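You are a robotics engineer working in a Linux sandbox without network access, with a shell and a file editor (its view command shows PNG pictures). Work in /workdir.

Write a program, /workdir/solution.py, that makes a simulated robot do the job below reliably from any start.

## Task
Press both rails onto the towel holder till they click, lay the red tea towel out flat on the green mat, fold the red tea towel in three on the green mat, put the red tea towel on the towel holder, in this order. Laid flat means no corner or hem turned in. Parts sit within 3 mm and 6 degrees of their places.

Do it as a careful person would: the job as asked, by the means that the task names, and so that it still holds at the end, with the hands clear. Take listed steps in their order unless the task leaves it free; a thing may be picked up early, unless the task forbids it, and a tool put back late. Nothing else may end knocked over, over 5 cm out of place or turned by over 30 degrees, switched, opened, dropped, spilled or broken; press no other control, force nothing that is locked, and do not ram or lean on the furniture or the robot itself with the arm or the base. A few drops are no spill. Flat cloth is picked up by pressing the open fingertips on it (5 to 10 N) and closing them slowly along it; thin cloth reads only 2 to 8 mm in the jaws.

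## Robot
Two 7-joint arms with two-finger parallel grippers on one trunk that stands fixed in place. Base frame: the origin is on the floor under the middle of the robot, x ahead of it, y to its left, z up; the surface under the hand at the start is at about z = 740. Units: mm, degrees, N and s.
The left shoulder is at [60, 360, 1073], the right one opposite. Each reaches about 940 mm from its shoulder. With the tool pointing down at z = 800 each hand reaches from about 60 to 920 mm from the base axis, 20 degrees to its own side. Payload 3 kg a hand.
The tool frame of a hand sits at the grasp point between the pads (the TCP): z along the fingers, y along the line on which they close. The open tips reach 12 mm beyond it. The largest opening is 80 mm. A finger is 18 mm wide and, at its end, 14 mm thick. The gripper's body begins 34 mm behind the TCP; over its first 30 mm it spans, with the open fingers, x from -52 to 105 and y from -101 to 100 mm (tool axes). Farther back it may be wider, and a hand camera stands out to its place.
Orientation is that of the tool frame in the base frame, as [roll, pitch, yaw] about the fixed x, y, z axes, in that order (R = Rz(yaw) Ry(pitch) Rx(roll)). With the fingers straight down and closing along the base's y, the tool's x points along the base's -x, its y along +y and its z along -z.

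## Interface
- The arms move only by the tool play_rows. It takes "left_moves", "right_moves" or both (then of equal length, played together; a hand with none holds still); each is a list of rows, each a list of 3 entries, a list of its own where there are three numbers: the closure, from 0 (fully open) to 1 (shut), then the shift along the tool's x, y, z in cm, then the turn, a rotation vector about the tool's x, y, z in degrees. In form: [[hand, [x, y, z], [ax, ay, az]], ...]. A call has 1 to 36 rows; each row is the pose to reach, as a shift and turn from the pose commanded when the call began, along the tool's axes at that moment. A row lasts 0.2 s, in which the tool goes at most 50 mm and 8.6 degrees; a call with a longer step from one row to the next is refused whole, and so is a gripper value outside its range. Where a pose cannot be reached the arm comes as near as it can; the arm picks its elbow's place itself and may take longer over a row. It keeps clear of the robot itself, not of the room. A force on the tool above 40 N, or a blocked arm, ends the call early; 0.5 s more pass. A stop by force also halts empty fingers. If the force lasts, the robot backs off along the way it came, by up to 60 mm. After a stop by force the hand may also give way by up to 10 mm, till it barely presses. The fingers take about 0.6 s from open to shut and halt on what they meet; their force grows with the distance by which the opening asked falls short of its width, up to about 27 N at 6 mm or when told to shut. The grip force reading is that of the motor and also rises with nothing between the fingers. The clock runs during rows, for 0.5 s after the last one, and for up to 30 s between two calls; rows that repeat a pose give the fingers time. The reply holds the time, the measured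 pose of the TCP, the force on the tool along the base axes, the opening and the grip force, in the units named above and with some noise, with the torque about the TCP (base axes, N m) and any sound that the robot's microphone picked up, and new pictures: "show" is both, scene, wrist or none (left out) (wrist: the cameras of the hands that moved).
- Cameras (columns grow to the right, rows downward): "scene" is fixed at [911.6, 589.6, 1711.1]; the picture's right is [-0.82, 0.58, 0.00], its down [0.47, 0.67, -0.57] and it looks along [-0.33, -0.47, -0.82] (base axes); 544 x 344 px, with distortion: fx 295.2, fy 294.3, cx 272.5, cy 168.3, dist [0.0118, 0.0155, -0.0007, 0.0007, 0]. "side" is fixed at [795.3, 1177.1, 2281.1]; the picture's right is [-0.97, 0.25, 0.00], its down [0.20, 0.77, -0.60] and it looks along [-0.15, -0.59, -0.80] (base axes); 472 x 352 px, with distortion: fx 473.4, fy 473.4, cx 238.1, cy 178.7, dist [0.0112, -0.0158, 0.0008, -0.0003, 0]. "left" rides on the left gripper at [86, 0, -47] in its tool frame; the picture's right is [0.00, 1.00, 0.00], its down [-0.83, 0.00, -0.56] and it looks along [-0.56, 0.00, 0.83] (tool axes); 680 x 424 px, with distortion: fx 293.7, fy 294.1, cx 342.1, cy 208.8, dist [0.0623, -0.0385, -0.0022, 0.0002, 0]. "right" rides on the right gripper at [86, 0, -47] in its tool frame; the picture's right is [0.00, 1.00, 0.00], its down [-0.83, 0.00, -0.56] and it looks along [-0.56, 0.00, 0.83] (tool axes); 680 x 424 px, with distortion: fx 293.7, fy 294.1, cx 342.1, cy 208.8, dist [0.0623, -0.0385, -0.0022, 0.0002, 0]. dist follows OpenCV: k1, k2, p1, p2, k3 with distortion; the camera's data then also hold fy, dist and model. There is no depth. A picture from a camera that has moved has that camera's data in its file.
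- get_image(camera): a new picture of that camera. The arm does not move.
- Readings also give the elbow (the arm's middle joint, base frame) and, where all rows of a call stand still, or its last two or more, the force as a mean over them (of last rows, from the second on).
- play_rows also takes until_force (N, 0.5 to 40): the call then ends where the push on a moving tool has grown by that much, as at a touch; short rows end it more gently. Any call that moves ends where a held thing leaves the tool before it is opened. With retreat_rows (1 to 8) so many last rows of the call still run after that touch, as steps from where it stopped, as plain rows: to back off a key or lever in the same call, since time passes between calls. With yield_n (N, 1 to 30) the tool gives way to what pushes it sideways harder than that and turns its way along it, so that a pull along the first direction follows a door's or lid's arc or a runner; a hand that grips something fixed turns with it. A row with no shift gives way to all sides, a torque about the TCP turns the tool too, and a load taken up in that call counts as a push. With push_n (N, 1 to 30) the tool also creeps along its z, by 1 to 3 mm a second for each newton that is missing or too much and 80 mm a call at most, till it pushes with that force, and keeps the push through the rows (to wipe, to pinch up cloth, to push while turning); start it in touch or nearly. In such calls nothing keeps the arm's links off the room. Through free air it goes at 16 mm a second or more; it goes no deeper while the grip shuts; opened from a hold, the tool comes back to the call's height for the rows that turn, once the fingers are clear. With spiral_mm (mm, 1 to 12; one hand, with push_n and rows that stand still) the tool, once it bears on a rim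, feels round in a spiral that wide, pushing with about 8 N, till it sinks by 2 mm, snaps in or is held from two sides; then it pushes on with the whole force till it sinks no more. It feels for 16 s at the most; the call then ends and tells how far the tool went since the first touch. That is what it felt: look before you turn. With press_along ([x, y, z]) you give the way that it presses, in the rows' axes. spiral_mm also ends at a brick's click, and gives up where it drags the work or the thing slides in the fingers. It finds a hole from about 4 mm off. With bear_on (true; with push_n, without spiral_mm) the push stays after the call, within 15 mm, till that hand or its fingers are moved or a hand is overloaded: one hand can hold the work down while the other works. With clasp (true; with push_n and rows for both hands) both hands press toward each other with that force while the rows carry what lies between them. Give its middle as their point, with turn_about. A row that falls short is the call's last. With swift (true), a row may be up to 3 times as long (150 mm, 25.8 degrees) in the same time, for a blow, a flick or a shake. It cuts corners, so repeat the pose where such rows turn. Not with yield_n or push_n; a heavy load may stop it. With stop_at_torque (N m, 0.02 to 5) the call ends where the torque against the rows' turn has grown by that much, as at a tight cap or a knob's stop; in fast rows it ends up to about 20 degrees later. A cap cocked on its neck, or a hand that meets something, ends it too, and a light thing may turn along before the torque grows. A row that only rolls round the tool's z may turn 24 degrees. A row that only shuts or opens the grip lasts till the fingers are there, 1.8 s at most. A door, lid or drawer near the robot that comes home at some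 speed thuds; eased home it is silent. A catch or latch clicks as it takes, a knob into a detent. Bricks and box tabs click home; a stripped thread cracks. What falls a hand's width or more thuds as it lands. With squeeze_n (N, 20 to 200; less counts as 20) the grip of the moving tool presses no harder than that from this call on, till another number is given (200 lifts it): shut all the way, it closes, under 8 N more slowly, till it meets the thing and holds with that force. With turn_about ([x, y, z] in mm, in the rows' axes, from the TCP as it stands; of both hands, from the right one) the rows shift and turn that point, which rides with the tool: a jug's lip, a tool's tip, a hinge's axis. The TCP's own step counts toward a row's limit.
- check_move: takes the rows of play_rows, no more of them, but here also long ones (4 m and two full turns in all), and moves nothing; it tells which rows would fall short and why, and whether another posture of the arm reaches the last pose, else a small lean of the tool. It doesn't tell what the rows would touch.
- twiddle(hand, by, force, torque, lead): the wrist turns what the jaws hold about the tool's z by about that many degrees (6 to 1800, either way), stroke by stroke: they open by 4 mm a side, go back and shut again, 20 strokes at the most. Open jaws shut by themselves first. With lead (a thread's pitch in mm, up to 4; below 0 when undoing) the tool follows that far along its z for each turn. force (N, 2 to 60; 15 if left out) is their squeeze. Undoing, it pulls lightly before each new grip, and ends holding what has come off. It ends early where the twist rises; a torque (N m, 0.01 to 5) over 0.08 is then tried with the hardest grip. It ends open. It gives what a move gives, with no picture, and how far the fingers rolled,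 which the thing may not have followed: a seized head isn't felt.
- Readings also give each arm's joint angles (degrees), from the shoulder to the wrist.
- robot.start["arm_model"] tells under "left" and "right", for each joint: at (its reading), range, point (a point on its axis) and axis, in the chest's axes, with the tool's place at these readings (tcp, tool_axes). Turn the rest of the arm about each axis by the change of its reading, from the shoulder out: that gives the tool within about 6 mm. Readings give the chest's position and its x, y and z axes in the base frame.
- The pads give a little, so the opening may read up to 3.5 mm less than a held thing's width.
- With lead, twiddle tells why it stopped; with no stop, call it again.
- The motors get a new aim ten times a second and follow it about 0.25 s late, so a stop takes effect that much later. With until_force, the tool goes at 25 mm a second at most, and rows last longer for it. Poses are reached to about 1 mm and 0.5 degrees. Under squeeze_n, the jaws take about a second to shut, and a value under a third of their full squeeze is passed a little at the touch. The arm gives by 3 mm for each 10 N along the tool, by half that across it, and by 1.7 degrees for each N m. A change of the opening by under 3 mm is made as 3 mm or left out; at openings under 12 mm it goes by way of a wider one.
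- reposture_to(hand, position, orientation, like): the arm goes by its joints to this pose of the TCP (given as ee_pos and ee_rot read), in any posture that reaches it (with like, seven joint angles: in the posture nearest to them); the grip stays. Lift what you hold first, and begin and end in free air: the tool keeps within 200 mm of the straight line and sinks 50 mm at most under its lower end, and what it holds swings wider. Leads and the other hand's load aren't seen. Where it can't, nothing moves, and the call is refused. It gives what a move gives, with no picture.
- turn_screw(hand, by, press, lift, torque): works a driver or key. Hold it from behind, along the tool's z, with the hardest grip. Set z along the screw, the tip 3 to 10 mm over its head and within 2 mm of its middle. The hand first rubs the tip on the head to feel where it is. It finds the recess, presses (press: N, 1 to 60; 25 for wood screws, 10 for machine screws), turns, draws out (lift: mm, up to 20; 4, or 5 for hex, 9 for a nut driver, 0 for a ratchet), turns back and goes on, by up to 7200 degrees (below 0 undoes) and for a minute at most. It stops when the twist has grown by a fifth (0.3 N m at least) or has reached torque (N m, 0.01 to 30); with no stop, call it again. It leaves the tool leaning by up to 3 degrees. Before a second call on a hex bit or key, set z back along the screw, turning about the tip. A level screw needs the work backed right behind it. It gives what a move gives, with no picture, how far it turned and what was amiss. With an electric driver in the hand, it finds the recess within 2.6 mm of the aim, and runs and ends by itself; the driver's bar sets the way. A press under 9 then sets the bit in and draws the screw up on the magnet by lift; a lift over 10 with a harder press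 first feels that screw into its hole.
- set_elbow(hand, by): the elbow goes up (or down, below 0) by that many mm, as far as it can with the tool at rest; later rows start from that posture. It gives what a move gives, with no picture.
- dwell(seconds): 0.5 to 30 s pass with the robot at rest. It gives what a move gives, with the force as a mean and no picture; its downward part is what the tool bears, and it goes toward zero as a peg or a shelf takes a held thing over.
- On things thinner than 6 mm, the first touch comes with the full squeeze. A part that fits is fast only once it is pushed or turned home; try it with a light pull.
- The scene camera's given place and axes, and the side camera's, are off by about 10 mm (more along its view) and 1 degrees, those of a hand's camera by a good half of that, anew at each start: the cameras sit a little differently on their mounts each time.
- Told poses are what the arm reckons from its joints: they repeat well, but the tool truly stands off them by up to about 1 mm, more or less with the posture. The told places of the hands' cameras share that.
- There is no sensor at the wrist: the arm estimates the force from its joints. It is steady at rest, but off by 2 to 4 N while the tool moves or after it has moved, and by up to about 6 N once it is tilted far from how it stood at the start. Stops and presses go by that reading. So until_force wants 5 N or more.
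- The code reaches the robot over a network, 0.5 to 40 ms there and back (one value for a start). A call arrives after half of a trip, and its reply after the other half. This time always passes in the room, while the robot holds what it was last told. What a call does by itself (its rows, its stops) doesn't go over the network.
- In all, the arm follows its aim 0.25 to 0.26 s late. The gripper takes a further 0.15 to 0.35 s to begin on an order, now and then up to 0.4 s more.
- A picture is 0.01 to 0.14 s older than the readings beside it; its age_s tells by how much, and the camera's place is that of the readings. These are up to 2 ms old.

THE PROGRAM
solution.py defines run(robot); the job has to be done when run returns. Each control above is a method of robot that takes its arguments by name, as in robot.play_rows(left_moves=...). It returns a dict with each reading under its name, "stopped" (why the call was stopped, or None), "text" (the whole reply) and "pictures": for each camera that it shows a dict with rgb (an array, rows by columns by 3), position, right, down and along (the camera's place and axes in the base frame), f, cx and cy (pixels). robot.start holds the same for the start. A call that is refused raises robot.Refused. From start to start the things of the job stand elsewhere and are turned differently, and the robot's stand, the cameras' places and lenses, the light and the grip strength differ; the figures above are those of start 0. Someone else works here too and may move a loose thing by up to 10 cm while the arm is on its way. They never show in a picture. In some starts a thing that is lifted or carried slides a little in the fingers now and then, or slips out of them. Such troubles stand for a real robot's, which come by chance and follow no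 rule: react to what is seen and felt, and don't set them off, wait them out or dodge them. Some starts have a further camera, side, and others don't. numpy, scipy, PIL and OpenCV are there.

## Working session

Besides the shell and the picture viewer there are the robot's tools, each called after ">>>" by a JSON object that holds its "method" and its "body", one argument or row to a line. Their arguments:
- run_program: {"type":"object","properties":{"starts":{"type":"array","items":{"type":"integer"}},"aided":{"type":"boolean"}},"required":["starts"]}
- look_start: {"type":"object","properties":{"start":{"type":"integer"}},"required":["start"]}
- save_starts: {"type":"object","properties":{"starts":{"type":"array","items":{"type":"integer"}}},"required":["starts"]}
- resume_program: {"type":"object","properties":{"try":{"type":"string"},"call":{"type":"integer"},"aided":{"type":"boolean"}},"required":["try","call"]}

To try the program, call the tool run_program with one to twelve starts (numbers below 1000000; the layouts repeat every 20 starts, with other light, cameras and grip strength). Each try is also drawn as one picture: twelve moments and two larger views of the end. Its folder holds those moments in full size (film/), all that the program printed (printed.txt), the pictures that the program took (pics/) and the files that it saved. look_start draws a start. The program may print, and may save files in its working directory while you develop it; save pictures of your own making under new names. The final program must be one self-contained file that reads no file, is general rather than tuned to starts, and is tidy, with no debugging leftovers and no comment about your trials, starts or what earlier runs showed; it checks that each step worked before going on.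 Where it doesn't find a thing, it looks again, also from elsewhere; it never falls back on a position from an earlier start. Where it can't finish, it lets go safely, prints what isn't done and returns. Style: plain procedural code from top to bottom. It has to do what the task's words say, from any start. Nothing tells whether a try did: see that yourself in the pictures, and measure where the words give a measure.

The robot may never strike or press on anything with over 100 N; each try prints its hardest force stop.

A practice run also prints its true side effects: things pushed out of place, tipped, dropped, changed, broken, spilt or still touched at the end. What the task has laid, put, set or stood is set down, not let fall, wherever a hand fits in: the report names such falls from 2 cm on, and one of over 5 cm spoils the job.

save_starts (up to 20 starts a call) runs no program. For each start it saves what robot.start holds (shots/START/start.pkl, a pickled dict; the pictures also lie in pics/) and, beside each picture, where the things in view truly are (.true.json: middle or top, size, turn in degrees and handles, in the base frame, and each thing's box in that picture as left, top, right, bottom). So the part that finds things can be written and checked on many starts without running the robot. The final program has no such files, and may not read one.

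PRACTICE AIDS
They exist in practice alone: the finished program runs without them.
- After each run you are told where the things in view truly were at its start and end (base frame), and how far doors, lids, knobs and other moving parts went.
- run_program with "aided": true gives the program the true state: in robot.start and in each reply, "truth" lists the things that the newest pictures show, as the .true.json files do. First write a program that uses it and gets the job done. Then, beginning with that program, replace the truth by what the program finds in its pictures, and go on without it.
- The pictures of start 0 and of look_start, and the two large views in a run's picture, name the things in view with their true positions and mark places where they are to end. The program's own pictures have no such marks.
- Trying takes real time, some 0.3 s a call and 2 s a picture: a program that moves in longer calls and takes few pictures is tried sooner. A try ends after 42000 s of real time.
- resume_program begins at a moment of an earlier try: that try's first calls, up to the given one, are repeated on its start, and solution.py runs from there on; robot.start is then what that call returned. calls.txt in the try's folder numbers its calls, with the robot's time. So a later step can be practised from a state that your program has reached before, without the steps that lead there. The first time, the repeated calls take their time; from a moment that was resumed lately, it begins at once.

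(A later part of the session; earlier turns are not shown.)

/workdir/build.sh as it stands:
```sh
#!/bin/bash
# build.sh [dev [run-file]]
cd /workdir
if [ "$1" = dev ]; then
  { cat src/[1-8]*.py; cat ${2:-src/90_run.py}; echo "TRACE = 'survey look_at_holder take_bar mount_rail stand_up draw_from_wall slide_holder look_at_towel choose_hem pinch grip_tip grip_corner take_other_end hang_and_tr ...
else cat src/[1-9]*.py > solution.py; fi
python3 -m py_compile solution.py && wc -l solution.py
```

```bash
cd /workdir && cat src/50_cloth_vision.py src/90_run.py
```

```text
# ---------------------------------------------------------------- seeing the towel

def spot_towel(view, z=TABLE + 2):
    """The towel from above: its patch, its rim and the run of its stripes."""
    middle = state['mat']['xy']
    grid = plan_grid(middle + [3 - FRONT, -660], middle + [480, 640], 1.5)
    level = levels(view, grid, z)
    red = cv2.morphologyEx((level < RED).astype(np.uint8), cv2.MORPH_OPEN, disc(3))
    patches = blobs(cv2.morphologyEx(red, cv2.MORPH_CLOSE, disc(13)), 2500)
    if not patches:
        return None
    mask = patches[0]
    blue = np.nan_to_num(plan(view, 'logs', grid, z)[..., 2])
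    core = cv2.erode(red, disc(5)).astype(np.float32)
    red_blue = cv2.blur(blue * core, (31, 31)) / np.maximum(cv2.blur(core, (31, 31)), 1e-3)
    white = (blue > red_blue + 1.0) & (level < 0.25)
    mask = mask | (white & (cv2.dilate(mask.astype(np.uint8), disc(11)) > 0))
    mask = cv2.morphologyEx(mask.astype(np.uint8), cv2.MORPH_CLOSE, disc(5))
    contour = max(cv2.findContours(mask, cv2.RETR_EXTERNAL, cv2.CHAIN_APPROX_NONE)[0], key=len)
    mask = cv2.fillPoly(np.zeros_like(mask), [contour], 1)
    rim = grid[contour[:, 0, 1], contour[:, 0, 0]]
    run = np.r_[0, np.cumsum(np.linalg.norm(np.diff(rim, axis=0), axis=1))]
    rim = np.stack([np.interp(np.arange(0, run[-1], 2.0), run, rim[:, k]) for k in (0, 1)], 1)
    slope = np.gradient(smooth(np.nan_to_num(level)))
    points = grid[mask > 0]
    return {'grid': grid, 'mask': mask, 'rim': rim, 'points': points, 'xy': points.mean(0),
            'opened': len(points) * 1.5 ** 2 / (LONG * SHORT), 'level': level, 'paleness': blue - red_blue,
            'stripes': -(slope[0] + 1j * slope[1]) ** 2 * cv2.erode(mask, disc(7)),
            'cut_off': np.isnan(level[cv2.dilate(mask, disc(7)) > 0]).sum() > 20}


def cells_of(towel, points):
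    cells = np.rint((points - towel['grid'][0, 0]) / 1.5).astype(int)
    return (np.clip(cells[..., 0], 0, towel['mask'].shape[0] - 1), np.clip(cells[..., 1], 0, towel['mask'].shape[1] - 1))


def stripe_run(towel, xy, radius):
    """Heading of the stripes round a place, and how well they agree on it (0 to 1)."""
    near = towel['points'][np.linalg.norm(towel['points'] - xy, axis=1) < radius]
    votes = towel['stripes'][cells_of(towel, near)]
    return np.degrees(np.angle(votes.sum())) / 2, abs(votes.sum()) / (np.abs(votes).sum() + 1e-9)


def true_corners(towel):
    """Corners of the rim where one hem runs with the stripes and the other across them, the squarest first.

    `long` and `inward` lead along these two hems, and `white` tells the long hem that has a stripe on it from the other.
    """
    rim = towel['rim']
    back, ahead = np.roll(rim, 18, 0) - rim, np.roll(rim, -18, 0) - rim
    sharpness = np.sum(back * ahead, 1) / (np.linalg.norm(back, axis=1) * np.linalg.norm(ahead, axis=1) + 1e-9)
    corners = []
    for k in np.argsort(-sharpness):
        if sharpness[k] < -0.5:
            break
        around = np.roll(rim, 26 - k, 0)[:53]
        if sharpness[k] < np.roll(sharpness, 10 - k)[:21].max():
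            continue
        middles = [around[:22].mean(0), around[31:].mean(0)]
        sides = [np.linalg.eigh(np.cov(part.T))[1][:, 1] for part in (around[:22], around[31:])]
        sides = [side * np.sign(side @ (middle - rim[k])) for side, middle in zip(sides, middles)]
        if abs(sides[0] @ sides[1]) > 0.5:
            continue
        xy = middles[0] + sides[0] * np.linalg.solve(np.c_[sides[0], -sides[1]], middles[1] - middles[0])[0]
        inside = xy + 28 * (sides[0] + sides[1])
        if not towel['mask'][cells_of(towel, inside)] or np.linalg.norm(xy - rim[k]) > 9:
            continue
        beyond = xy + np.array([20 * sides[0] - 6 * sides[1], 20 * sides[1] - 6 * sides[0]])
        if np.isnan(towel['level'][cells_of(towel, beyond)]).any():
            continue
        stripes, agreement = stripe_run(towel, inside, 30)
        long, short = sorted(sides, key=lambda side: -abs(side @ way(stripes)))
        misfit = abs(nearest_turn(heading(long) - stripes, 0)) + abs(nearest_turn(heading(short) - stripes - 90, 0))
        if misfit < 30 and agreement > 0.55:
            inward = way(heading(long) + 90) * np.sign(way(heading(long) + 90) @ short)
            edge = xy + np.arange(2, 7)[:, None, None] * inward + np.arange(10, 36, 3)[:, None] * long
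            corners.append({'xy': xy, 'long': long, 'inward': inward, 'misfit': misfit,
                            'white': towel['paleness'][cells_of(towel, edge)].mean(1).max() > 0.5})
    return sorted(corners, key=lambda corner: corner['misfit'])


def outline_box(towel):
    """Middle, length, width and heading of the smallest rectangle round the towel."""
    middle, size, angle = cv2.minAreaRect(towel['rim'].astype(np.float32))
    return np.array(middle), max(size), min(size), angle + 90 * (size[1] > size[0])


def off_mat(towel):
    """By how much the towel stands out over the mat's edge."""
    mat = state['mat']
    local = (towel['rim'] - mat['xy']) @ np.array([way(mat['yaw']), way(mat['yaw'] + 90)]).T
    return (np.abs(local) - mat['size'][:2] / 2).max()


def lies_flat(towel):
    """Whether all four corners show, each hem has its full length, and all of it is on the mat."""
    corners = [corner['xy'] for corner in true_corners(towel)]
    spans = sorted(np.linalg.norm(a - b) for a, b in itertools.combinations(corners, 2))
    return (len(corners) == 4 and spans[0] > SHORT - 24 and spans[2] > LONG - 18 and towel['opened'] > 0.92
            and off_mat(towel) < 2)


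def lies_folded(towel):
    _, length, breadth, _ = outline_box(towel)
    return (SHORT - 22 < length < SHORT + 22 and LONG / 3 - 18 < breadth < LONG / 3 + 25
            and towel['opened'] * LONG * SHORT > 0.85 * length * breadth)


def on_holder(towel):
    return np.all(np.abs(on_board(towel['rim'])).max(0) < [BOARD[0] / 2 + 12, SEAT])


def look_at_towel(robot, xy, hand='left', z=TABLE + 2):
    """The whole towel, seen from above its middle; it is sought all over the table if need be."""
    elsewhere = [state['mat']['xy'] + [0, y] for y in (0, 330, -330)]
    towel = None
    for _ in range(5):
        towel = spot_towel(look(robot, hand, xy, 0, 470), z)
        if towel and np.linalg.norm(towel['xy'] - xy) < (45 if towel['cut_off'] else 110):
            break
        if not towel and not elsewhere:
            break
        xy = towel['xy'] if towel else elsewhere.pop(0)
        hand = 'left' if xy[1] > -130 else 'right'
    return towel


def clear_of_holder(xy, yaw):
    """Whether a hand that pinches there keeps its fingers off the board and its body off the rails."""
    board = state['board']
    local = (np.reshape(xy, (-1, 2)) - board['xy']) @ np.array([way(board['yaw']), way(board['yaw'] + 90)]).T
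    clear = np.all(np.abs(local) < [105, 45], 1) | np.any(np.abs(local) > np.array(BOARD[:2]) / 2 + 48, 1)
    for rail in state['rails']:
        for along in np.linspace(-BAR[0] / 2, BAR[0] / 2, 9):
            offset = rail['xy'] + along * way(rail['yaw']) - np.reshape(xy, (-1, 2))
            clear &= (np.abs(offset @ way(yaw) + 26) > 90) | (np.abs(offset @ way(yaw + 90)) > 113)
    return clear


def pinch_poses(spots):
    """For each hand the pose with its fingertips on the cloth at (xy, yaw), and by how much reach and room fall short."""
    options = {}
    for hand, (xy, yaw) in spots.items():
        touch = at(xy, surface(xy) + 15)
        options[hand] = [(touch - 12 * at(axes[:2, 2], 0), axes) for _, axes in pitchings(hand, touch, yaw)]
    return easiest(options)


def pinch_spot(towel, hand, wanted, yaw, freedom=0):
    """The place and yaw nearest to the wanted ones at which both open fingertips land on cloth."""
    near = towel['points'][np.linalg.norm(towel['points'] - wanted, axis=1) < 130][::3]
    best = None
    for turn in np.arange(-freedom, freedom + 1, 15):
        tips = np.array([a * way(yaw + turn) + b * way(yaw + turn + 90) for a in (-7, 7) for b in (-37, -31, 0, 31, 37)])
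        fits = towel['mask'][cells_of(towel, near[:, None] + tips)].all(1) & clear_of_holder(near, yaw + turn)
        costs = np.where(fits, np.linalg.norm(near - wanted, axis=1) + 0.08 * abs(turn), np.inf)
        if fits.any() and (best is None or costs.min() < best[0]):
            spot = near[costs.argmin()], yaw + turn
            if within_turn(hand, *spot) and pinch_poses({hand: spot})[1] < 13:
                best = costs.min(), spot


def corner_spot(towel, hand, corner, astray=15):
    """The pinch that gathers the short hem at a corner, with the long hem leading away from the camera."""
    wanted = corner['xy'] + 10 * corner['long'] + 41 * corner['inward']
    spot = pinch_spot(towel, hand, wanted, heading(corner['long']))
    return spot if spot and np.linalg.norm(spot[0] - wanted) < astray else None


def trailing_way(hand, corner):
    """1 or -1: the way along x in which a hand lays the towel from this corner with the same face up."""
    return -np.sign(corner['inward'] @ way(heading(corner['long']) + 90)) * (1 if hand == 'left' else -1)


def hem_ends(towel, corners, side):
    """The left and right end of the near (-1) or far (1) long hem of a towel that lies about along y.

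    An end is a true corner if one shows there, else the outermost point, described like one.
    """
    along = way(nearest_turn(stripe_run(towel, towel['xy'], LONG)[0], 90))
    outward = side * way(heading(along) - 90)
    ends = []
    for way_out in (along, -along):
        tip = towel['rim'][np.argmax(towel['rim'] @ (way_out + 1.5 * outward))]
        fitting = [corner for corner in corners if corner['long'] @ way_out < -0.85 and corner['inward'] @ outward < -0.85
                   and np.linalg.norm(corner['xy'] - tip) < 110]
        ends.append(fitting[0] if fitting else {'xy': tip, 'long': -way_out, 'inward': -outward, 'misfit': 60})
    return ends


def choose_hem(towel, last_way):
    """Pinches at both ends of the long hem that is fitter to lay the towel from, and the way for it; None if neither is."""
    corners, choices = true_corners(towel), []
    for side in (-1, 1):
        ends = hem_ends(towel, corners, side)
        span, misfit = np.linalg.norm(ends[0]['xy'] - ends[1]['xy']), ends[0]['misfit'] + ends[1]['misfit']
        square = abs(heading(ends[0]['xy'] - ends[1]['xy']) - 90) < 60
        if square and (towel['opened'] > 0.7 and span > 0.7 * LONG or misfit < 45 and span > 0.9 * LONG):
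            spots = {hand: corner_spot(towel, hand, end, 70) for hand, end in zip(HANDS, ends)}
            if all(spots.values()) and pinch_poses(spots)[1] < 20:
                choices.append((min(span, LONG - 10) - 0.7 * misfit - 25 * (side == last_way) - 6 * side, spots, side))
    return max(choices, key=lambda choice: choice[0])[1:] if choices else None


def fold_pinches(towel):
    """Pairs of pinches at both long hems, a third of the way along them, the easiest first."""
    corners = true_corners(towel)
    hems, choices = [hem_ends(towel, corners, side) for side in (-1, 1)], []
    for share in (1 / 3, 2 / 3):
        near, far = (left['xy'] + share * (right['xy'] - left['xy']) for left, right in hems)
        across = unit(far - near)
        for order in (1, -1):
            spots = {hand: pinch_spot(towel, hand, xy + 10 * way_in, heading(way_in))
                     for hand, (xy, way_in) in zip(HANDS[::order], ((near, across), (far, -across)))}
            if all(spots.values()):
                choices.append((pinch_poses(spots)[1] + order * (near[1] + far[1]) / 200, spots))
    return [spots for _, spots in sorted(choices, key=lambda choice: choice[0])]


# ---------------------------------------------------------------- the job

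def stow_towel(robot, towel, home):
    """Slides the holder back beside the folded towel and lays that on it; True once it is seen lying there."""
    if not slide_holder(robot, np.array([home[0], min(home[1], towel['rim'][:, 1].min() - 200)])):
        return False
    for _ in range(3):
        towel = look_at_towel(robot, towel['xy'], 'right')
        if not towel or not lies_folded(towel):
            return False
        carried = carry_stack(robot, towel)
        put_down(robot)
        if carried:
            look_at_holder(robot)
            towel = look_at_towel(robot, state['board']['xy'], 'right', BOARD_TOP + 6)
            if not towel or lies_folded(towel) and on_holder(towel):
                return bool(towel)
    return False


def do_job(robot):
    """Goes through the steps in their order; returns what is left undone, or None."""
    if not survey(robot):
        return 'the mat or the holder was not found, so nothing was begun'
    home = mount_rails(robot)
    if home is None:
        return 'the rails are not both clicked on; the towel was not begun'
    if not clear_mat(robot):
        return 'the holder could not be slid clear of the mat; the towel was not begun'
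    undone, xy = 'the towel is not folded in three and on the holder', state['mat']['xy'] + [0, MAT[1] / 2]
    for attempt in range(5):
        towel = spread_towel(robot, xy)
        if not towel:
            undone = 'the towel is not laid flat, folded or on the holder'
            break
        folded = fold_towel(robot, towel, attempt)
        put_down(robot)
        xy = state['mat']['xy']
        towel = folded and look_at_towel(robot, xy + [0, 60])
        if towel and lies_folded(towel) and off_mat(towel) < 2:
            if stow_towel(robot, towel, home):
                undone = None
                break
            clear_mat(robot)
    if np.linalg.norm(state['board']['xy'] - home) > 35 and not slide_holder(robot, home):
        return (undone + '; ' if undone else '') + 'the holder is not back in its place'
    return undone


def run(robot):
    state.update(readings=robot.start, opening={hand: 80 for hand in HANDS}, clicks=0, tints={},
                 mount={hand: np.zeros(6) for hand in HANDS})
    try:
        undone = do_job(robot)
    except robot.Refused as refusal:
        undone = f'the job broke off at a refused move ({refusal})'
    put_down(robot)
    go(robot, **{hand: parked(hand) for hand in HANDS})
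    print(f'Not done: {undone}.' if undone else 'Done: both rails clicked on, the towel folded in three and on the holder.')
```

```bash
cd /workdir && cat src/60_cloth.py; cat dev/hooks.py; cat /tmp/body.py; cat dev/mk.py
```

```text
# ---------------------------------------------------------------- handling the towel

def pinch(robot, spots, opening=60):
    """Presses the open fingertips on the cloth at (xy, yaw) and shuts them along it."""
    poses, _ = pinch_poses(spots)
    farthest = max(touch[0] for touch, _ in poses.values())
    above = {hand: (touch + [0, 0, 45 if touch[0] < farthest - 100 else 95], axes, opening)
             for hand, (touch, axes) in poses.items()}
    if not (go(robot, **above) if len(above) == 2 else go_alone(robot, *next(iter(above.items())))):
        return False
    if not travel(robot, **{hand: [(touch + [0, 0, rise], axes) for rise in (30, 18, 8, 0)]
                            for hand, (touch, axes) in poses.items()}):
        return False
    play(robot, {hand: [pose(hand) + (width,) for width in (opening, opening, opening, opening, 0, 0)] for hand in spots},
         push_n=8)
    travel(robot, rest=1, **{hand: [(pose(hand)[0] + [0, 0, 12], pose(hand)[1])] for hand in spots})
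    return holds(*spots)


def smooth_out(robot, hands, toward, opening=62):
    """Opens the pinches with the fingertips pressed on the cloth, so that the outer ones draw the pleats out."""
    rows = {}
    for hand in hands:
        position, axes = pose(hand)
        slide = (opening / 2 + 6) * at(way(nearest_turn(yaw_of(axes) + 90, heading(toward))), 0)
        rows[hand] = [(position + s * slide, axes, width * opening) for s, width in
                      ((0, 0), (0, 0.25), (0.25, 0.5), (0.5, 0.75), (0.75, 1), (1, 1), (1, 1), (1, 1))]
    play(robot, rows, push_n=5)
    lift_off(robot, hands)


def put_down(robot):
    """Lowers whatever cloth is still held to the table, away from its edge and from the holder, and opens both hands."""
    high = [hand for hand in HANDS if holds(hand) and pose(hand)[0][2] > surface(pose(hand)[0][:2]) + 45]
    if high:
        middle = state['mat']['xy']
        places = np.array([pose(hand)[0] for hand in high])
        shift = np.array([np.clip(middle[0] + 20, 500, 640) - places[:, 0].mean(), max(middle[1] - 150 - places[:, 1].min(), 0), 0])
        for hand in HANDS:
            if hand not in high and not holds(hand):
                go(robot, **{hand: parked(hand)})
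        for step in (40, 20):
            routes = {hand: [leaning(hand, place + shift, yaw_of(pose(hand)[1])),
                             pitched(hand, at(place + shift, TABLE + 28), yaw_of(pose(hand)[1]))]
                      for hand, place in zip(high, places)}
            if max(pose(hand)[0][2] for hand in high) > TABLE + 45:
                travel(robot, step=step, **routes)
                places = np.array([pose(hand)[0] for hand in high])
                shift = np.array([40, 0, 0])
    shut = [hand for hand in HANDS if state['opening'][hand] == 0]
    if shut:
        let_go(robot, shut, 60)


def grip_tip(robot, hand, towel, toward):
    """Pinches the part of the towel that stands out farthest that way."""
    for attempt in range(3):
        tip = towel['points'][np.argmax(towel['points'] @ toward)]
        inward = unit(towel['points'][np.linalg.norm(towel['points'] - tip, axis=1) < 60].mean(0) - tip)
        spot = pinch_spot(towel, hand, tip + (10 + 25 * attempt) * inward, easy_yaw(hand, tip), 75)
        if not spot:
            break
        if pinch(robot, {hand: spot}, opening=60 + 6 * attempt):
            return True
        let_go(robot, [hand], 60)
        towel = spot_towel(look(robot, hand, tip + 60 * inward, 0, 400))
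        if not towel:
            break
    return False


def grip_corner(robot, hand, towel, corners):
    """Pinches the first of these corners that proves a single layer and returns it; the last one tried stays held."""
    spots = [(corner, corner_spot(towel, hand, corner)) for corner in corners]
    for corner, spot in [(corner, spot) for corner, spot in spots if spot][:2]:
        if state['opening'][hand] == 0:
            let_go(robot, [hand], 60)
        if pinch(robot, {hand: spot}) and gap(hand) < ONE_LAYER:
            return corner
    return None


def hang_and_trail(robot, hand):
    """Lets the towel hang from one hand, then lays it in a band along the mat; returns where the band begins."""
    middle = state['mat']['xy']
    side = 1 if hand == 'left' else -1
    begin = np.array([np.clip(middle[0] - 20, 470, 570), middle[1] / 2 - 60 if hand == 'left' else 170])
    position, axes = pose(hand)
    high, low = at(begin, 1275), at(begin + [0, side * (510 if hand == 'left' else 290)], 775)
    lifted = at(position, 1050) + 0.3 * at(begin - position[:2], 0)
    route = [(position + [0, 0, 60], axes), leaning(hand, lifted, easy_yaw(hand, lifted)), leaning(hand, high, 0)]
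    if travel(robot, rest=3, **{hand: route}) and holds(hand) and travel(robot, **{hand: [pitched(hand, low, 0)]}):
        return begin if holds(hand) else None
    return None


def carry_both(robot, turns, places, **options):
    """Takes both hands through (middle, z, half their distance, yaw), each turned by its own angle from that yaw."""
    route = []
    for middle, z, half, yaw in places:
        tilted = pitchings if z < 800 else leanings
        route.append(easiest({hand: tilted(hand, at(middle + side * half * way(yaw + 90), z), yaw + turns[hand])
                              for hand, side in zip(HANDS, (1, -1))})[0])
    if not travel(robot, **options, **{hand: [poses[hand] for poses in route] for hand in HANDS}):
        return False
    return holds(*HANDS) and all(np.linalg.norm(pose(hand)[0] - route[-1][hand][0]) < 25 for hand in HANDS)


def between_hands():
    """The middle between the hands, half their distance, and the way they face."""
    left, right = pose('left')[0][:2], pose('right')[0][:2]
    return (left + right) / 2, np.linalg.norm(left - right) / 2, nearest_turn(heading(left - right) - 90, 0, 360)


def hang(robot, turns, place, top, widest):
    """Lifts what both hands hold till it hangs free over a place and draws it taut; half its width, or None if it slipped."""
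    middle, half, yaw = between_hands()
    half = min(half, widest - 15)
    if not carry_both(robot, turns, [(middle + s * (place - middle), z, half, yaw * turned) for s, z, turned in
                                     ((0.1, 830, 0.8), (0.45, (top + 860) / 2, 0.4), (0.85, top + 15, 0), (1, top, 0))],
                      step=40, rest=1):
        return None
    slack = carry_both(robot, turns, [(place, top, widest, 0)], step=5, until_force=5)
    return between_hands()[1] - (0 if slack else 3) if holds(*HANDS) else None


def hang_and_lay(robot, turns, widest, hanging, end, onward):
    """Lets the towel hang from both hands and lays it along x till they are at `end`, or as far on as it needs."""
    begin = np.array([np.clip(end[0] - onward * (hanging + 50), max(350, state['mat']['xy'][0] - FRONT + 10), 850), end[1]])
    end = begin + [onward * (hanging + 50), 0] if onward > 0 else end
    half = hang(robot, turns, begin, TABLE + hanging + 55, widest)
    return bool(half) and carry_both(robot, turns, [
        (begin + [onward * 12, 0], TABLE + hanging + 14, half, 0), (end - [onward * 45, 0], TABLE + 37, half, 0),
        (end - [onward * 12, 0], TABLE + 26, half - 1, 0), (end, TABLE + 15, half - 2, 0)], step=35)


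def lay_flat(robot, onward):
    """Lays the towel on the mat from the long hem whose corners the hands hold."""
    middle = state['mat']['xy']
    end = middle + [onward * 70 + np.clip((520 - middle[0]) / 8, -10, 10), 4]
    if hang_and_lay(robot, CAMERAS_OUT, LONG / 2 - 8, 222, end, onward):
        smooth_out(robot, HANDS, onward * way(0))


def take_anywhere(robot, towel, attempt):
    """Pinches a tip of the towel, on another side from one attempt to the next; returns the hand, or None."""
    hand = 'left' if towel['xy'][1] > state['mat']['xy'][1] - 120 else 'right'
    outward = towel['rim'] - towel['xy']
    merit = np.linalg.norm(outward, axis=1) * (attempt % 3 < 2) + 0.3 * outward @ way(90 + 130 * attempt * (hand == 'left'))
    merit -= 500 * np.array([spare_reach(hand, at(xy, TABLE + 14), down(0, -15)) < 0 for xy in towel['rim']])
    return hand if grip_tip(robot, hand, towel, unit(outward[np.argmax(merit)])) else None


def take_other_end(robot, first, xy):
    """With the left hand at one corner, the right one takes the other corner of that long hem, if it shows.

    Returns the towel as seen, and that corner if it is held.
    """
    towel = spot_towel(look(robot, 'right', xy, 0, 400))
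    held = pose('left')[0][:2]
    mates = [corner for corner in (true_corners(towel) if towel else []) if corner['white'] == first['white']
             and unit(held - corner['xy']) @ corner['long'] > 0.9 and 320 < np.linalg.norm(held - corner['xy']) < 480]
    return towel, grip_corner(robot, 'right', towel, mates)


def open_out(robot, towel, attempt):
    """Works toward holding both corners of a long hem and lays the towel from them; returns the way of that, or 0.

    Hung by any part and trailed, the towel tends to show a corner. Held there and at the far end, it hangs
    folded on its diagonal, and laid down like that it shows the two other corners.
    """
    first = attempt % 3 < 2 and grip_corner(robot, 'left', towel, true_corners(towel))
    hand = 'left' if holds('left') else take_anywhere(robot, towel, attempt)
    begin = hang_and_trail(robot, hand) if hand else None
    if begin is None or not first:
        return 0
    towel, second = take_other_end(robot, first, begin + [0, 110])
    if not second:
        if not towel or not holds('right') and not grip_tip(robot, 'right', towel, way(-90)):
            return 0
        middle, onward = state['mat']['xy'], -trailing_way('left', first)
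        end = np.array([max(middle[0] - 150, 420) if onward < 0 else middle[0] + 100, middle[1] / 2 + 40])
        turns = dict(CAMERAS_OUT, right=nearest_turn(yaw_of(pose('right')[1]) - between_hands()[2], 60, 360))
        if not hang_and_lay(robot, turns, 240, 245, end, onward):
            return 0
        let_go(robot, ['right'], 60)
        _, second = take_other_end(robot, first, np.array([pose('left')[0][0] - 130 * onward, end[1] - 70]))
    if not second:
        return 0
    onward = min(trailing_way('left', first), trailing_way('right', second))
    lay_flat(robot, onward)
    return onward


def spread_towel(robot, xy):
    """Works the towel till it lies flat on the mat; returns how it lies then."""
    last_way, attempts, lays = 0, 0, 0
    for _ in range(20):
        towel = look_at_towel(robot, xy)
        if not towel or lies_flat(towel):
            return towel
        hem = choose_hem(towel, last_way) if lays < 4 else None
        if hem:
            spots, last_way = hem
            lays += 1
            if pinch(robot, spots):
                lay_flat(robot, last_way)
        else:
            last_way, lays = open_out(robot, towel, attempts), 0
            attempts = 0 if last_way else attempts + 1
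        put_down(robot)
        xy = state['mat']['xy'] + [20, 20 if last_way else 150]
    return None


def fold_towel(robot, towel, attempt):
    """Lifts the towel at a third of its length, lays its long end on the mat and the two other thirds back over that."""
    choices = fold_pinches(towel)
    if not choices or not pinch(robot, choices[attempt % len(choices)]):
        return False
    held, _, facing = between_hands()
    onward = -np.sign((towel['xy'] - held) @ way(facing)) * way(0)
    middle = state['mat']['xy']
    hem = middle + [np.clip(520 - middle[0], -50, 50), 80] - LONG / 6 * onward
    half = hang(robot, CAMERAS_OUT, hem - 25 * onward, TABLE + 320, SHORT / 2)
    if not half or not carry_both(robot, CAMERAS_OUT, [(hem + along * onward, TABLE + height, half, 0)
                                                       for along, height in FOLDING], step=20):
        return False
    here = {hand: pose(hand) for hand in HANDS}
    play(robot, {hand: [(position + at(-onward * shift, rise), axes, 30) for shift, rise in
                        ((0, 0), (13, 1), (26, 2), (38, 3), (47, 20), (47, 60))]
                 for hand, (position, axes) in here.items()})
    return True


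def carry_plan(towel):
    """Where and at which yaw to pinch near an end of the folded towel, and the way and yaw for laying it on the holder."""
    middle, length, _, angle = outline_box(towel)
    board, plans = state['board'], []
    for lead, onward, flip in itertools.product((angle, angle + 180), (board['yaw'], board['yaw'] + 180), (-90, 90)):
        grip = middle + (length / 2 - 50) * way(lead)
        begin, end = (board['xy'] + s * way(onward) for s in (-190, 90))
        yaws = [nearest_turn(course + flip, easy_yaw('right', xy), 360) for course, xy in ((lead, grip), (onward, end))]
        strain = max(abs(yaw - easy_yaw('right', xy)) for yaw, xy in zip(yaws, (grip, end)))
        spare = min(spare_reach('right', at(xy, z), down(0)) for xy, z in
                    ((grip, TABLE + 20), (begin, BOARD_TOP + 250), (end, BOARD_TOP + 20)))
        room = min(room_at_wall(xy, yaws[1]) for xy in (begin, end)) - 20
        plans.append((min(spare, 10) + 3 * min(room, 0) - max(strain, 90) - 0.05 * abs(yaws[1] - yaws[0]),
                      (grip, yaws[0], way(onward), yaws[1])))
    return max(plans, key=lambda item: item[0])[1]


def carry_stack(robot, towel):
    """Lifts the folded towel near one end and draws it onto the holder between the rails; False if it slipped."""
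    grip, yaw, onward, last_yaw = carry_plan(towel)
    if not pinch(robot, {'right': (grip, yaw)}, opening=72):
        return False
    middle, end = towel['xy'], state['board']['xy'] + 52 * onward
    top, begin = BAR_HEIGHT + 245, end - 240 * onward
    route = [(at((grip + middle) / 2, TABLE + 110), yaw), (at(middle, top), yaw),
             (at((middle + begin) / 2, top), (yaw + last_yaw) / 2), (at(begin, top), last_yaw)]
    if not travel(robot, step=30, rest=4, right=[leaning('right', place, turn) for place, turn in route]) or not holds('right'):
        return False
    route = [at(begin + 10 * onward, BOARD_TOP + 215), at(end - 45 * onward, BOARD_TOP + 50),
             at(end - 12 * onward, BOARD_TOP + 34), at(end, BOARD_TOP + 22)]
    if not travel(robot, step=25, right=[(place, down(last_yaw, 10)) for place in route]) or not holds('right'):
        return False
    smooth_out(robot, ['right'], onward, 72)
    return True




# ======== development hooks (not part of the final program)
import pickle as _pk, time as _tm, functools as _ft, traceback as _tb
_D = {'n': 0, 'depth': 0, 't0': _tm.time()}
def _fmt(x, d=0):
    if isinstance(x, np.ndarray): return str(np.round(x, 1).tolist()) if x.size < 8 else '<a>'
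    if isinstance(x, (float, np.floating)): return ('%.2f' if abs(x) < 2 else '%.1f') % x
    if isinstance(x, dict): return '{' + ' '.join('%s:%s' % (k, _fmt(v, d + 1)) for k, v in x.items() if k not in ('grid', 'mask', 'rim', 'points', 'level', 'stripes', 'paleness', 'size', 'edge', 'swell', 'ends')) + '}'
    if isinstance(x, (list, tuple)): return '(' + ' '.join(_fmt(v, d + 1) for v in x) + ')'
    return str(x) if isinstance(x, (str, int, bool, np.bool_, type(None), np.integer)) else ''
def _log(*a):
    with open('log.txt', 'a') as f: f.write('%6.1f %4d ' % (state.get('readings', {}).get('time_s', 0), _tm.time() - _D['t0']) + '  ' * _D['depth'] + ' '.join(map(str, a)) + '\n')
def _trace(name):
    fn = globals()[name]
    @_ft.wraps(fn)
    def w(*a, **k):
        _log('>', name, _fmt(a[1:])[:170]); _D['depth'] += 1
        try: r = fn(*a, **k)
        finally: _D['depth'] -= 1
        _log('<', name, _fmt(r)[:260], 'w', gap('left'), gap('right')); return r
    globals()[name] = w
for _n in TRACE:
    if _n in globals(): _trace(_n)
_play = play
def play(robot, rows, **o):
    r = _play(robot, rows, **o); R = state['readings']; _D['calls'] = _D.get('calls', 0) + 1
    odd = [l[:150] for l in R['text'].splitlines() if l.startswith('heard') or 'short' in l or 'reach' in l]
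    miss = max(np.linalg.norm(pose(h)[0] - p[-1][0]) for h, p in rows.items())
    with open('joints.txt', 'a') as f:
        for h in rows: f.write('%d %s %s yaw %d tilt %d q %s elbow %s w %s\n' % (_D['calls'], h[0], np.round(pose(h)[0]).astype(int).tolist(), yaw_of(pose(h)[1]), np.degrees(np.arccos(min(-pose(h)[1][2, 2], 1))), np.round(R[h + '_joint angles']).astype(int).tolist(), np.round(R[h + '_elbow']).astype(int).tolist(), gap(h)))
    if odd or R['stopped'] or miss > 14 or 'push_n' in o:
        _log('! call', _D['calls'], o, *['%s %s F%s w%s' % (h[0], _fmt(pose(h)[0]), _fmt(np.array(R[h + '_contact_force'])), gap(h)) for h in rows], 'miss %.0f' % miss, (R['stopped'] or '')[:90], odd)
    return r
def photo(robot, hand):
    r = robot.get_image(camera=hand); pic = r['pictures'][hand]; _D['n'] += 1; _D['calls'] = _D.get('calls', 0) + 1
    keep = {k: v for k, v in state.items() if k != 'readings'}
    _pk.dump(dict(pic=pic, hand=hand, pose=pose(hand), gap=gap(hand), truth=r.get('truth'), state=keep), open('v%02d.pkl' % _D['n'], 'wb'))
    T = [t for t in r.get('truth') or [] if t['name'] == 'red tea towel']
    _log('photo', 'v%02d' % _D['n'], hand, 'call', _D['calls'], *([T[0].get('lies_open'), np.array(T[0].get('own_corners', [])).astype(int).tolist()] if T else []))
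    return make_view(pic, hand, *pose(hand), gap(hand))
_run = run
def run(robot):
    _D['t0'] = _tm.time()
    try: _run(robot)
    except Exception: _log(_tb.format_exc()); print(_tb.format_exc()[-400:])
def peek(robot, tag, cam='scene'):
    r = robot.get_image(camera=cam); _D['calls'] = _D.get('calls', 0) + 1; _D['p'] = _D.get('p', 0) + 1
    cv2.imwrite('p%02d.png' % _D['p'], r['pictures'][cam]['rgb'][..., ::-1])
    T = [t for t in r.get('truth') or [] if t['name'] == 'red tea towel']
    _log('peek p%02d' % _D['p'], tag, 'call', _D['calls'], 'w', gap('left'), gap('right'), *([T[0].get('lies_open'), np.array(T[0].get('own_corners', [])).astype(int).tolist()] if T else []))
class Late(Exception): pass
LIMIT = globals().get('LIMIT', 5400)
_play2 = play
def play(robot, rows, **o):
    if _tm.time() - _D['t0'] > LIMIT: raise Late()
    return _play2(robot, rows, **o)
_raise = raise_elbow
def raise_elbow(robot, hand):
    before = state['readings']; _raise(robot, hand)
    if state['readings'] is not before:
        _D['calls'] = _D.get('calls', 0) + 1
        _log('! elbow', hand, _fmt(pose(hand)[0]), before[hand + '_elbow'], state['readings'][hand + '_elbow'])
_unroll = unroll
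def unroll(robot, hand):
    before = state['readings'][hand + '_joint angles']; r = _unroll(robot, hand)
    if r: _D['calls'] = _D.get('calls', 0) + 1
    if r or abs(before[4]) > 115: _log('! unroll', hand, r, before, state['readings'][hand + '_joint angles'])
    return r
def trial(robot):
    towel = look_at_towel(robot, np.array([594., -19]), 'right')
    _log('box', outline_box(towel), state['board'], carry_plan(towel))
    _so = smooth_out
    def so(*a):
        peek(robot, 'before release'); _so(*a)
    globals()['smooth_out'] = so
    carry_stack(robot, towel)
    put_down(robot)
    look_at_holder(robot)
    towel = look_at_towel(robot, state['board']['xy'], 'right', BOARD_TOP + 6)
    _log('box', outline_box(towel), lies_folded(towel), on_holder(towel))
    peek(robot, 'end')
# mk.py run vNN body.py : builds a dev solution.py that resumes with the state saved at that photo
import sys, pickle, base64, subprocess, re
run, n, body = sys.argv[1:4]
d = pickle.load(open(f'/workdir/runs/{run}/v{int(n):02d}.pkl', 'rb'))
src = f'''
import pickle, base64
def run(robot):
    state.update(pickle.loads(base64.b64decode({base64.b64encode(pickle.dumps(d['state'])).decode()!r})))
    state['readings'] = robot.start
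    _D['calls'] = {int(re.search(r'photo v%02d \w+ call (\d+)' % int(n), open(f'/workdir/runs/{run}/log.txt').read()).group(1))}
    trial(robot)
''' + open(body).read()
open('/tmp/resume_run.py', 'w').write(src)
subprocess.run(['/workdir/build.sh', 'dev', '/tmp/resume_run.py'])
print(re.search(r'photo v%02d \w+ call (\d+)' % int(n), open(f'/workdir/runs/{run}/log.txt').read()).group(0))
```

```bash
cd /workdir && ./build.sh && (python3 -m pyflakes solution.py 2>&1 || true) | head; python3 - <<'E'
import ast,re
src=open('/workdir/solution.py').read()
t=ast.parse(src)
names=[n.name for n in t.body if isinstance(n,ast.FunctionDef)]+[x.id for n in t.body if isinstance(n,ast.Assign) for tg in n.targets for x in ast.walk(tg) if isinstance(x,ast.Name)]
for n in names:
    if len(re.findall(r'\b'+n+r'\b',src))<2: print('unused',n)
import builtins, symtable
def walk(tb):
    for s in tb.get_symbols():
        if s.is_global() and s.is_referenced() and s.get_name() not in names and not hasattr(builtins,s.get_name()) and s.get_name() not in ('np','cv2','itertools','Rotation','least_squares'): print('undefined',tb.get_name(),s.get_name())
    for c in tb.get_children(): walk(c)
walk(symtable.symtable(src,'s','exec'))
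E
cat dev/off.py dev/fake.py; ls runs | tail -20
```

```text
1378 solution.py
python3.13: No module named pyflakes
unused FOOT_ALONG
unused QUARTERS
import pickle, glob, time, sys, os, re
exec(''.join(open(f).read() for f in sorted(glob.glob('/workdir/src/[1-8]*.py'))))
np.set_printoptions(precision=1, suppress=True)
def V(run, n, keep=False):
    d = pickle.load(open(f'/workdir/runs/{run}/v{n:02d}.pkl', 'rb'))
    if not keep: state.update(d['state'])
    v = make_view(d['pic'], d['hand'], *d['pose'], d['gap']); v['truth'] = d['truth']; v['pose'] = d['pose']; return v
def T(v, name): return [x for x in v['truth'] if x['name'] == name]
def grid_of(ims, cols, w=None):
    if w: ims = [cv2.resize(i, (w, int(w * ims[0].shape[0] / ims[0].shape[1])), interpolation=cv2.INTER_AREA) for i in ims]
    while len(ims) % cols: ims.append(ims[0] * 0)
    cv2.imwrite('/tmp/a.png', np.vstack([np.hstack(ims[i:i + cols]) for i in range(0, len(ims), cols)]))
def shown(v, tag=''):
    im = np.array(v['rgb'][..., ::-1]); im[np.isnan(v['tint'])] //= 2; cv2.putText(im, tag, (4, 24), 0, .9, (0, 255, 255), 2); return im
exec(open('/workdir/dev/off.py').read())
REC=[]
def setpose(h,p,a,w):
    state['readings'][h+'_ee_pos']=list(p); state['readings'][h+'_ee_rot']=Rotation.from_matrix(a).as_euler('xyz',degrees=True); state['readings'][h+'_width']=max(w,3); state['opening'][h]=w
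def play(robot, rows, **o):
    n=len(next(iter(rows.values()))); g=[]; sp=[]; j7=[]
    for k in range(n):
        for h in rows: setpose(h,*rows[h][k])
        g.append(arm_gap(*[arm_shape(h,*pose(h))[1] for h in HANDS])); sp.append(min(spare_reach(h,*pose(h)) for h in rows))
    REC.append((n,round(min(g)),round(min(sp)))); return True
def raise_elbow(*a): pass
def fake_start(xy):
    state['readings']={}; REC.clear(); setpose('left',*viewpoint('left',xy,0,470)); setpose('right',*parked('right'))
def shifted(t,d):
    t=dict(t)
    for k in ('grid','rim','points','xy'): t[k]=t[k]+d
    return t
013_start9
014_start14
015_start14
016_start14
017_start14
018_start14
019_start5
020_start20
020_start21
020_start22
020_start23
020_start24
020_start25
020_start26
020_start27
020_start30
020_start33
020_start35
020_start38
021_start14
```

```bash
cd /workdir && sed -i '/^FOOT_ALONG = /d; /^QUARTERS = /d' src/10_head.py && grep -h "photo\|look_at_towel" runs/020_start2[0-3]/log.txt | grep -B1 "< look_at_towel" | grep photo | head -50; for r in runs/020_start*; do echo $r $(grep -c photo $r/log.txt); done
```

```text
 143.5  580     photo v17 left call 108 0.21 [[473, 348, 741], [506, 261, 742], [362, 409, 741], [508, 468, 742]]
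 171.2  800       photo v19 left call 120 0.37 [[413, 414, 769], [432, 429, 763], [261, 211, 743], [456, 153, 754]]
 220.1 1285     photo v22 left call 141 0.46 [[481, -23, 741], [706, -72, 745], [497, 183, 758], [649, 214, 759]]
 258.4 1611     photo v23 left call 152 0.56 [[389, 125, 741], [372, -99, 742], [678, 110, 741], [759, 67, 747]]
 290.3 1957     photo v24 left call 163 0.57 [[386, 118, 743], [328, -93, 742], [676, 35, 747], [718, 63, 747]]
 319.3 2242     photo v25 left call 174 0.53 [[361, 114, 750], [297, -97, 741], [644, 62, 745], [670, 110, 745]]
 345.7 2503       photo v27 left call 186 0.41 [[290, 371, 748], [445, 441, 746], [425, 182, 741], [486, 144, 741]]
 395.8 3113     photo v30 left call 207 0.28 [[670, -110, 766], [604, -73, 742], [684, 53, 741], [652, 228, 781]]
 421.5 3349       photo v32 left call 219 0.32 [[448, 528, 744], [376, 435, 766], [418, 73, 741], [466, 153, 749]]
 465.2 3760     photo v35 left call 240 0.52 [[657, -156, 741], [495, -50, 758], [644, 247, 749], [488, 207, 758]]
 498.6 4032       photo v37 left call 252 0.36 [[540, 83, 742], [392, 195, 741], [420, 518, 757], [424, 336, 774]]
 563.8 4609     photo v41 left call 282 0.33 [[680, 170, 749], [562, 106, 745], [529, -130, 753], [563, -68, 755]]
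 602.1 4946     photo v45 left call 299 0.27 [[824, 209, 754], [717, 60, 756], [734, -216, 741], [758, -157, 764]]
 605.6 4958     photo v47 left call 303 0.27 [[824, 209, 754], [717, 60, 756], [734, -216, 741], [758, -157, 764]]
 630.4 5150       photo v49 left call 316 0.3 [[420, 518, 750], [493, 279, 760], [414, 68, 741], [503, 136, 761]]
 682.3 5594     photo v52 left call 337 0.42 [[646, -145, 741], [508, 3, 748], [696, 265, 747], [579, 239, 750]]
 718.8 5865     photo v54 left call 350 0.82 [[323, -81, 746], [370, 123, 741], [738, 160, 747], [736, -111, 741]]
 752.9 6083     photo v55 left call 363 0.75 [[573, -257, 748], [425, -122, 741], [348, 116, 741], [603, 174, 741]]
 790.9 6314     photo v57 left call 377 0.84 [[731, 55, 745], [621, -151, 741], [334, -102, 741], [388, 162, 742]]
  85.6  317     photo v15 left call 57 0.25 [[532, 392, 741], [559, 303, 766], [416, 449, 741], [535, 562, 741]]
 112.0  529       photo v17 left call 69 0.32 [[568, 420, 761], [553, 504, 773], [462, 206, 745], [502, 133, 741]]
 166.7  924     photo v22 right call 94 0.18 [[424, 419, 1], [379, 391, 1], [467, 363, 1], [347, 346, 40]]
 212.5  777     photo v28 left call 141 0.23 [[555, 244, 741], [612, 171, 765], [433, 248, 741], [553, 396, 741]]
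 235.7  971       photo v29 left call 151 0.42 [[566, 181, 741], [518, 30, 741], [510, 290, 747], [551, 466, 741]]
 285.5 1401     photo v31 left call 171 0.5 [[531, 227, 744], [713, 172, 748], [730, -163, 741], [658, -161, 746]]
 325.7 1778     photo v32 left call 183 0.65 [[427, -53, 741], [408, 81, 743], [783, 32, 741], [778, -72, 747]]
 342.2 1864     photo v33 left call 192 0.65 [[421, -63, 741], [408, 81, 743], [782, 31, 741], [776, -72, 747]]
 377.7 2169     photo v34 left call 204 0.68 [[368, -90, 741], [379, 23, 759], [792, 15, 745], [812, -81, 743]]
 401.9 2371       photo v35 left call 214 0.47 [[519, 412, 765], [577, 379, 748], [455, 14, 741], [597, 91, 742]]
 451.1 2978     photo v37 left call 233 0.6 [[564, -155, 751], [728, -162, 741], [728, 161, 741], [535, 215, 741]]
 479.6 3230     photo v38 left call 244 0.93 [[432, -228, 756], [677, -277, 756], [699, 147, 741], [436, 148, 741]]
 513.2 3513     photo v39 left call 255 0.98 [[444, -294, 741], [703, -283, 753], [692, 160, 741], [423, 149, 741]]
 547.6 3790     photo v40 left call 266 0.34 [[626, -113, 741], [622, 150, 752], [480, 157, 742], [485, -120, 743]]
 581.6 3928       photo v46 left call 290 0.34 [[626, -113, 741], [622, 150, 752], [480, 157, 742], [485, -120, 743]]
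 612.8 4183       photo v48 right call 302 0.33 [[513, -329, 755], [500, -200, 763], [470, -253, 759], [551, -465, 755]]
 621.6 4210       photo v49 left call 305 0.33 [[513, -329, 755], [500, -200, 763], [470, -253, 759], [551, -465, 755]]
 680.7 4462     photo v58 right call 344 0.34 [[514, -403, 755], [512, -273, 759], [477, -324, 759], [539, -542, 755]]
 704.9 4662     photo v59 left call 355 0.25 [[498, 60, 741], [503, -14, 760], [430, -120, 746], [517, -30, 743]]
 741.6 5014     photo v61 left call 368 0.26 [[564, 90, 753], [391, 73, 742], [399, -116, 749], [506, 53, 748]]
 766.4 5176       photo v62 left call 378 0.45 [[532, -7, 741], [590, 171, 741], [545, 461, 756], [524, 230, 745]]
 814.6 5544     photo v64 left call 397 0.52 [[725, 207, 741], [505, 163, 741], [714, -200, 747], [696, -160, 752]]
 854.2 5825     photo v65 left call 409 0.94 [[356, 130, 753], [344, -115, 739], [783, -122, 741], [752, 127, 741]]
 888.9 6062     photo v66 left call 420 0.85 [[684, 158, 751], [453, 186, 741], [435, -237, 741], [688, -187, 741]]
 918.1 6273     photo v67 left call 431 0.87 [[660, 174, 750], [458, 192, 744], [436, -239, 741], [689, -202, 741]]
 953.0 6511     photo v68 left call 442 0.89 [[782, -158, 741], [786, 107, 748], [415, 137, 741], [432, -116, 743]]
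  85.3  316     photo v16 left call 61 0.22 [[396, 440, 741], [440, 369, 763], [303, 479, 786], [434, 582, 741]]
 109.6  513       photo v18 left call 73 0.3 [[489, 465, 759], [443, 485, 767], [367, 174, 741], [381, 144, 741]]
 158.7  916     photo v21 left call 94 0.36 [[564, -38, 741], [642, -79, 741], [582, 231, 757], [596, 294, 784]]
 188.8 1157       photo v23 left call 106 0.36 [[469, 441, 741], [370, 384, 754], [367, 84, 741], [335, 216, 742]]
 237.9 1521     photo v28 right call 131 0.4 [[355, 471, 1], [206, 637, 12], [243, 310, 15], [300, 236, 1]]
runs/020_start20 57
runs/020_start21 24
runs/020_start22 68
runs/020_start23 30
runs/020_start24 51
runs/020_start25 46
runs/020_start26 29
runs/020_start27 42
runs/020_start30 35
runs/020_start33 49
runs/020_start35 35
runs/020_start38 46
```

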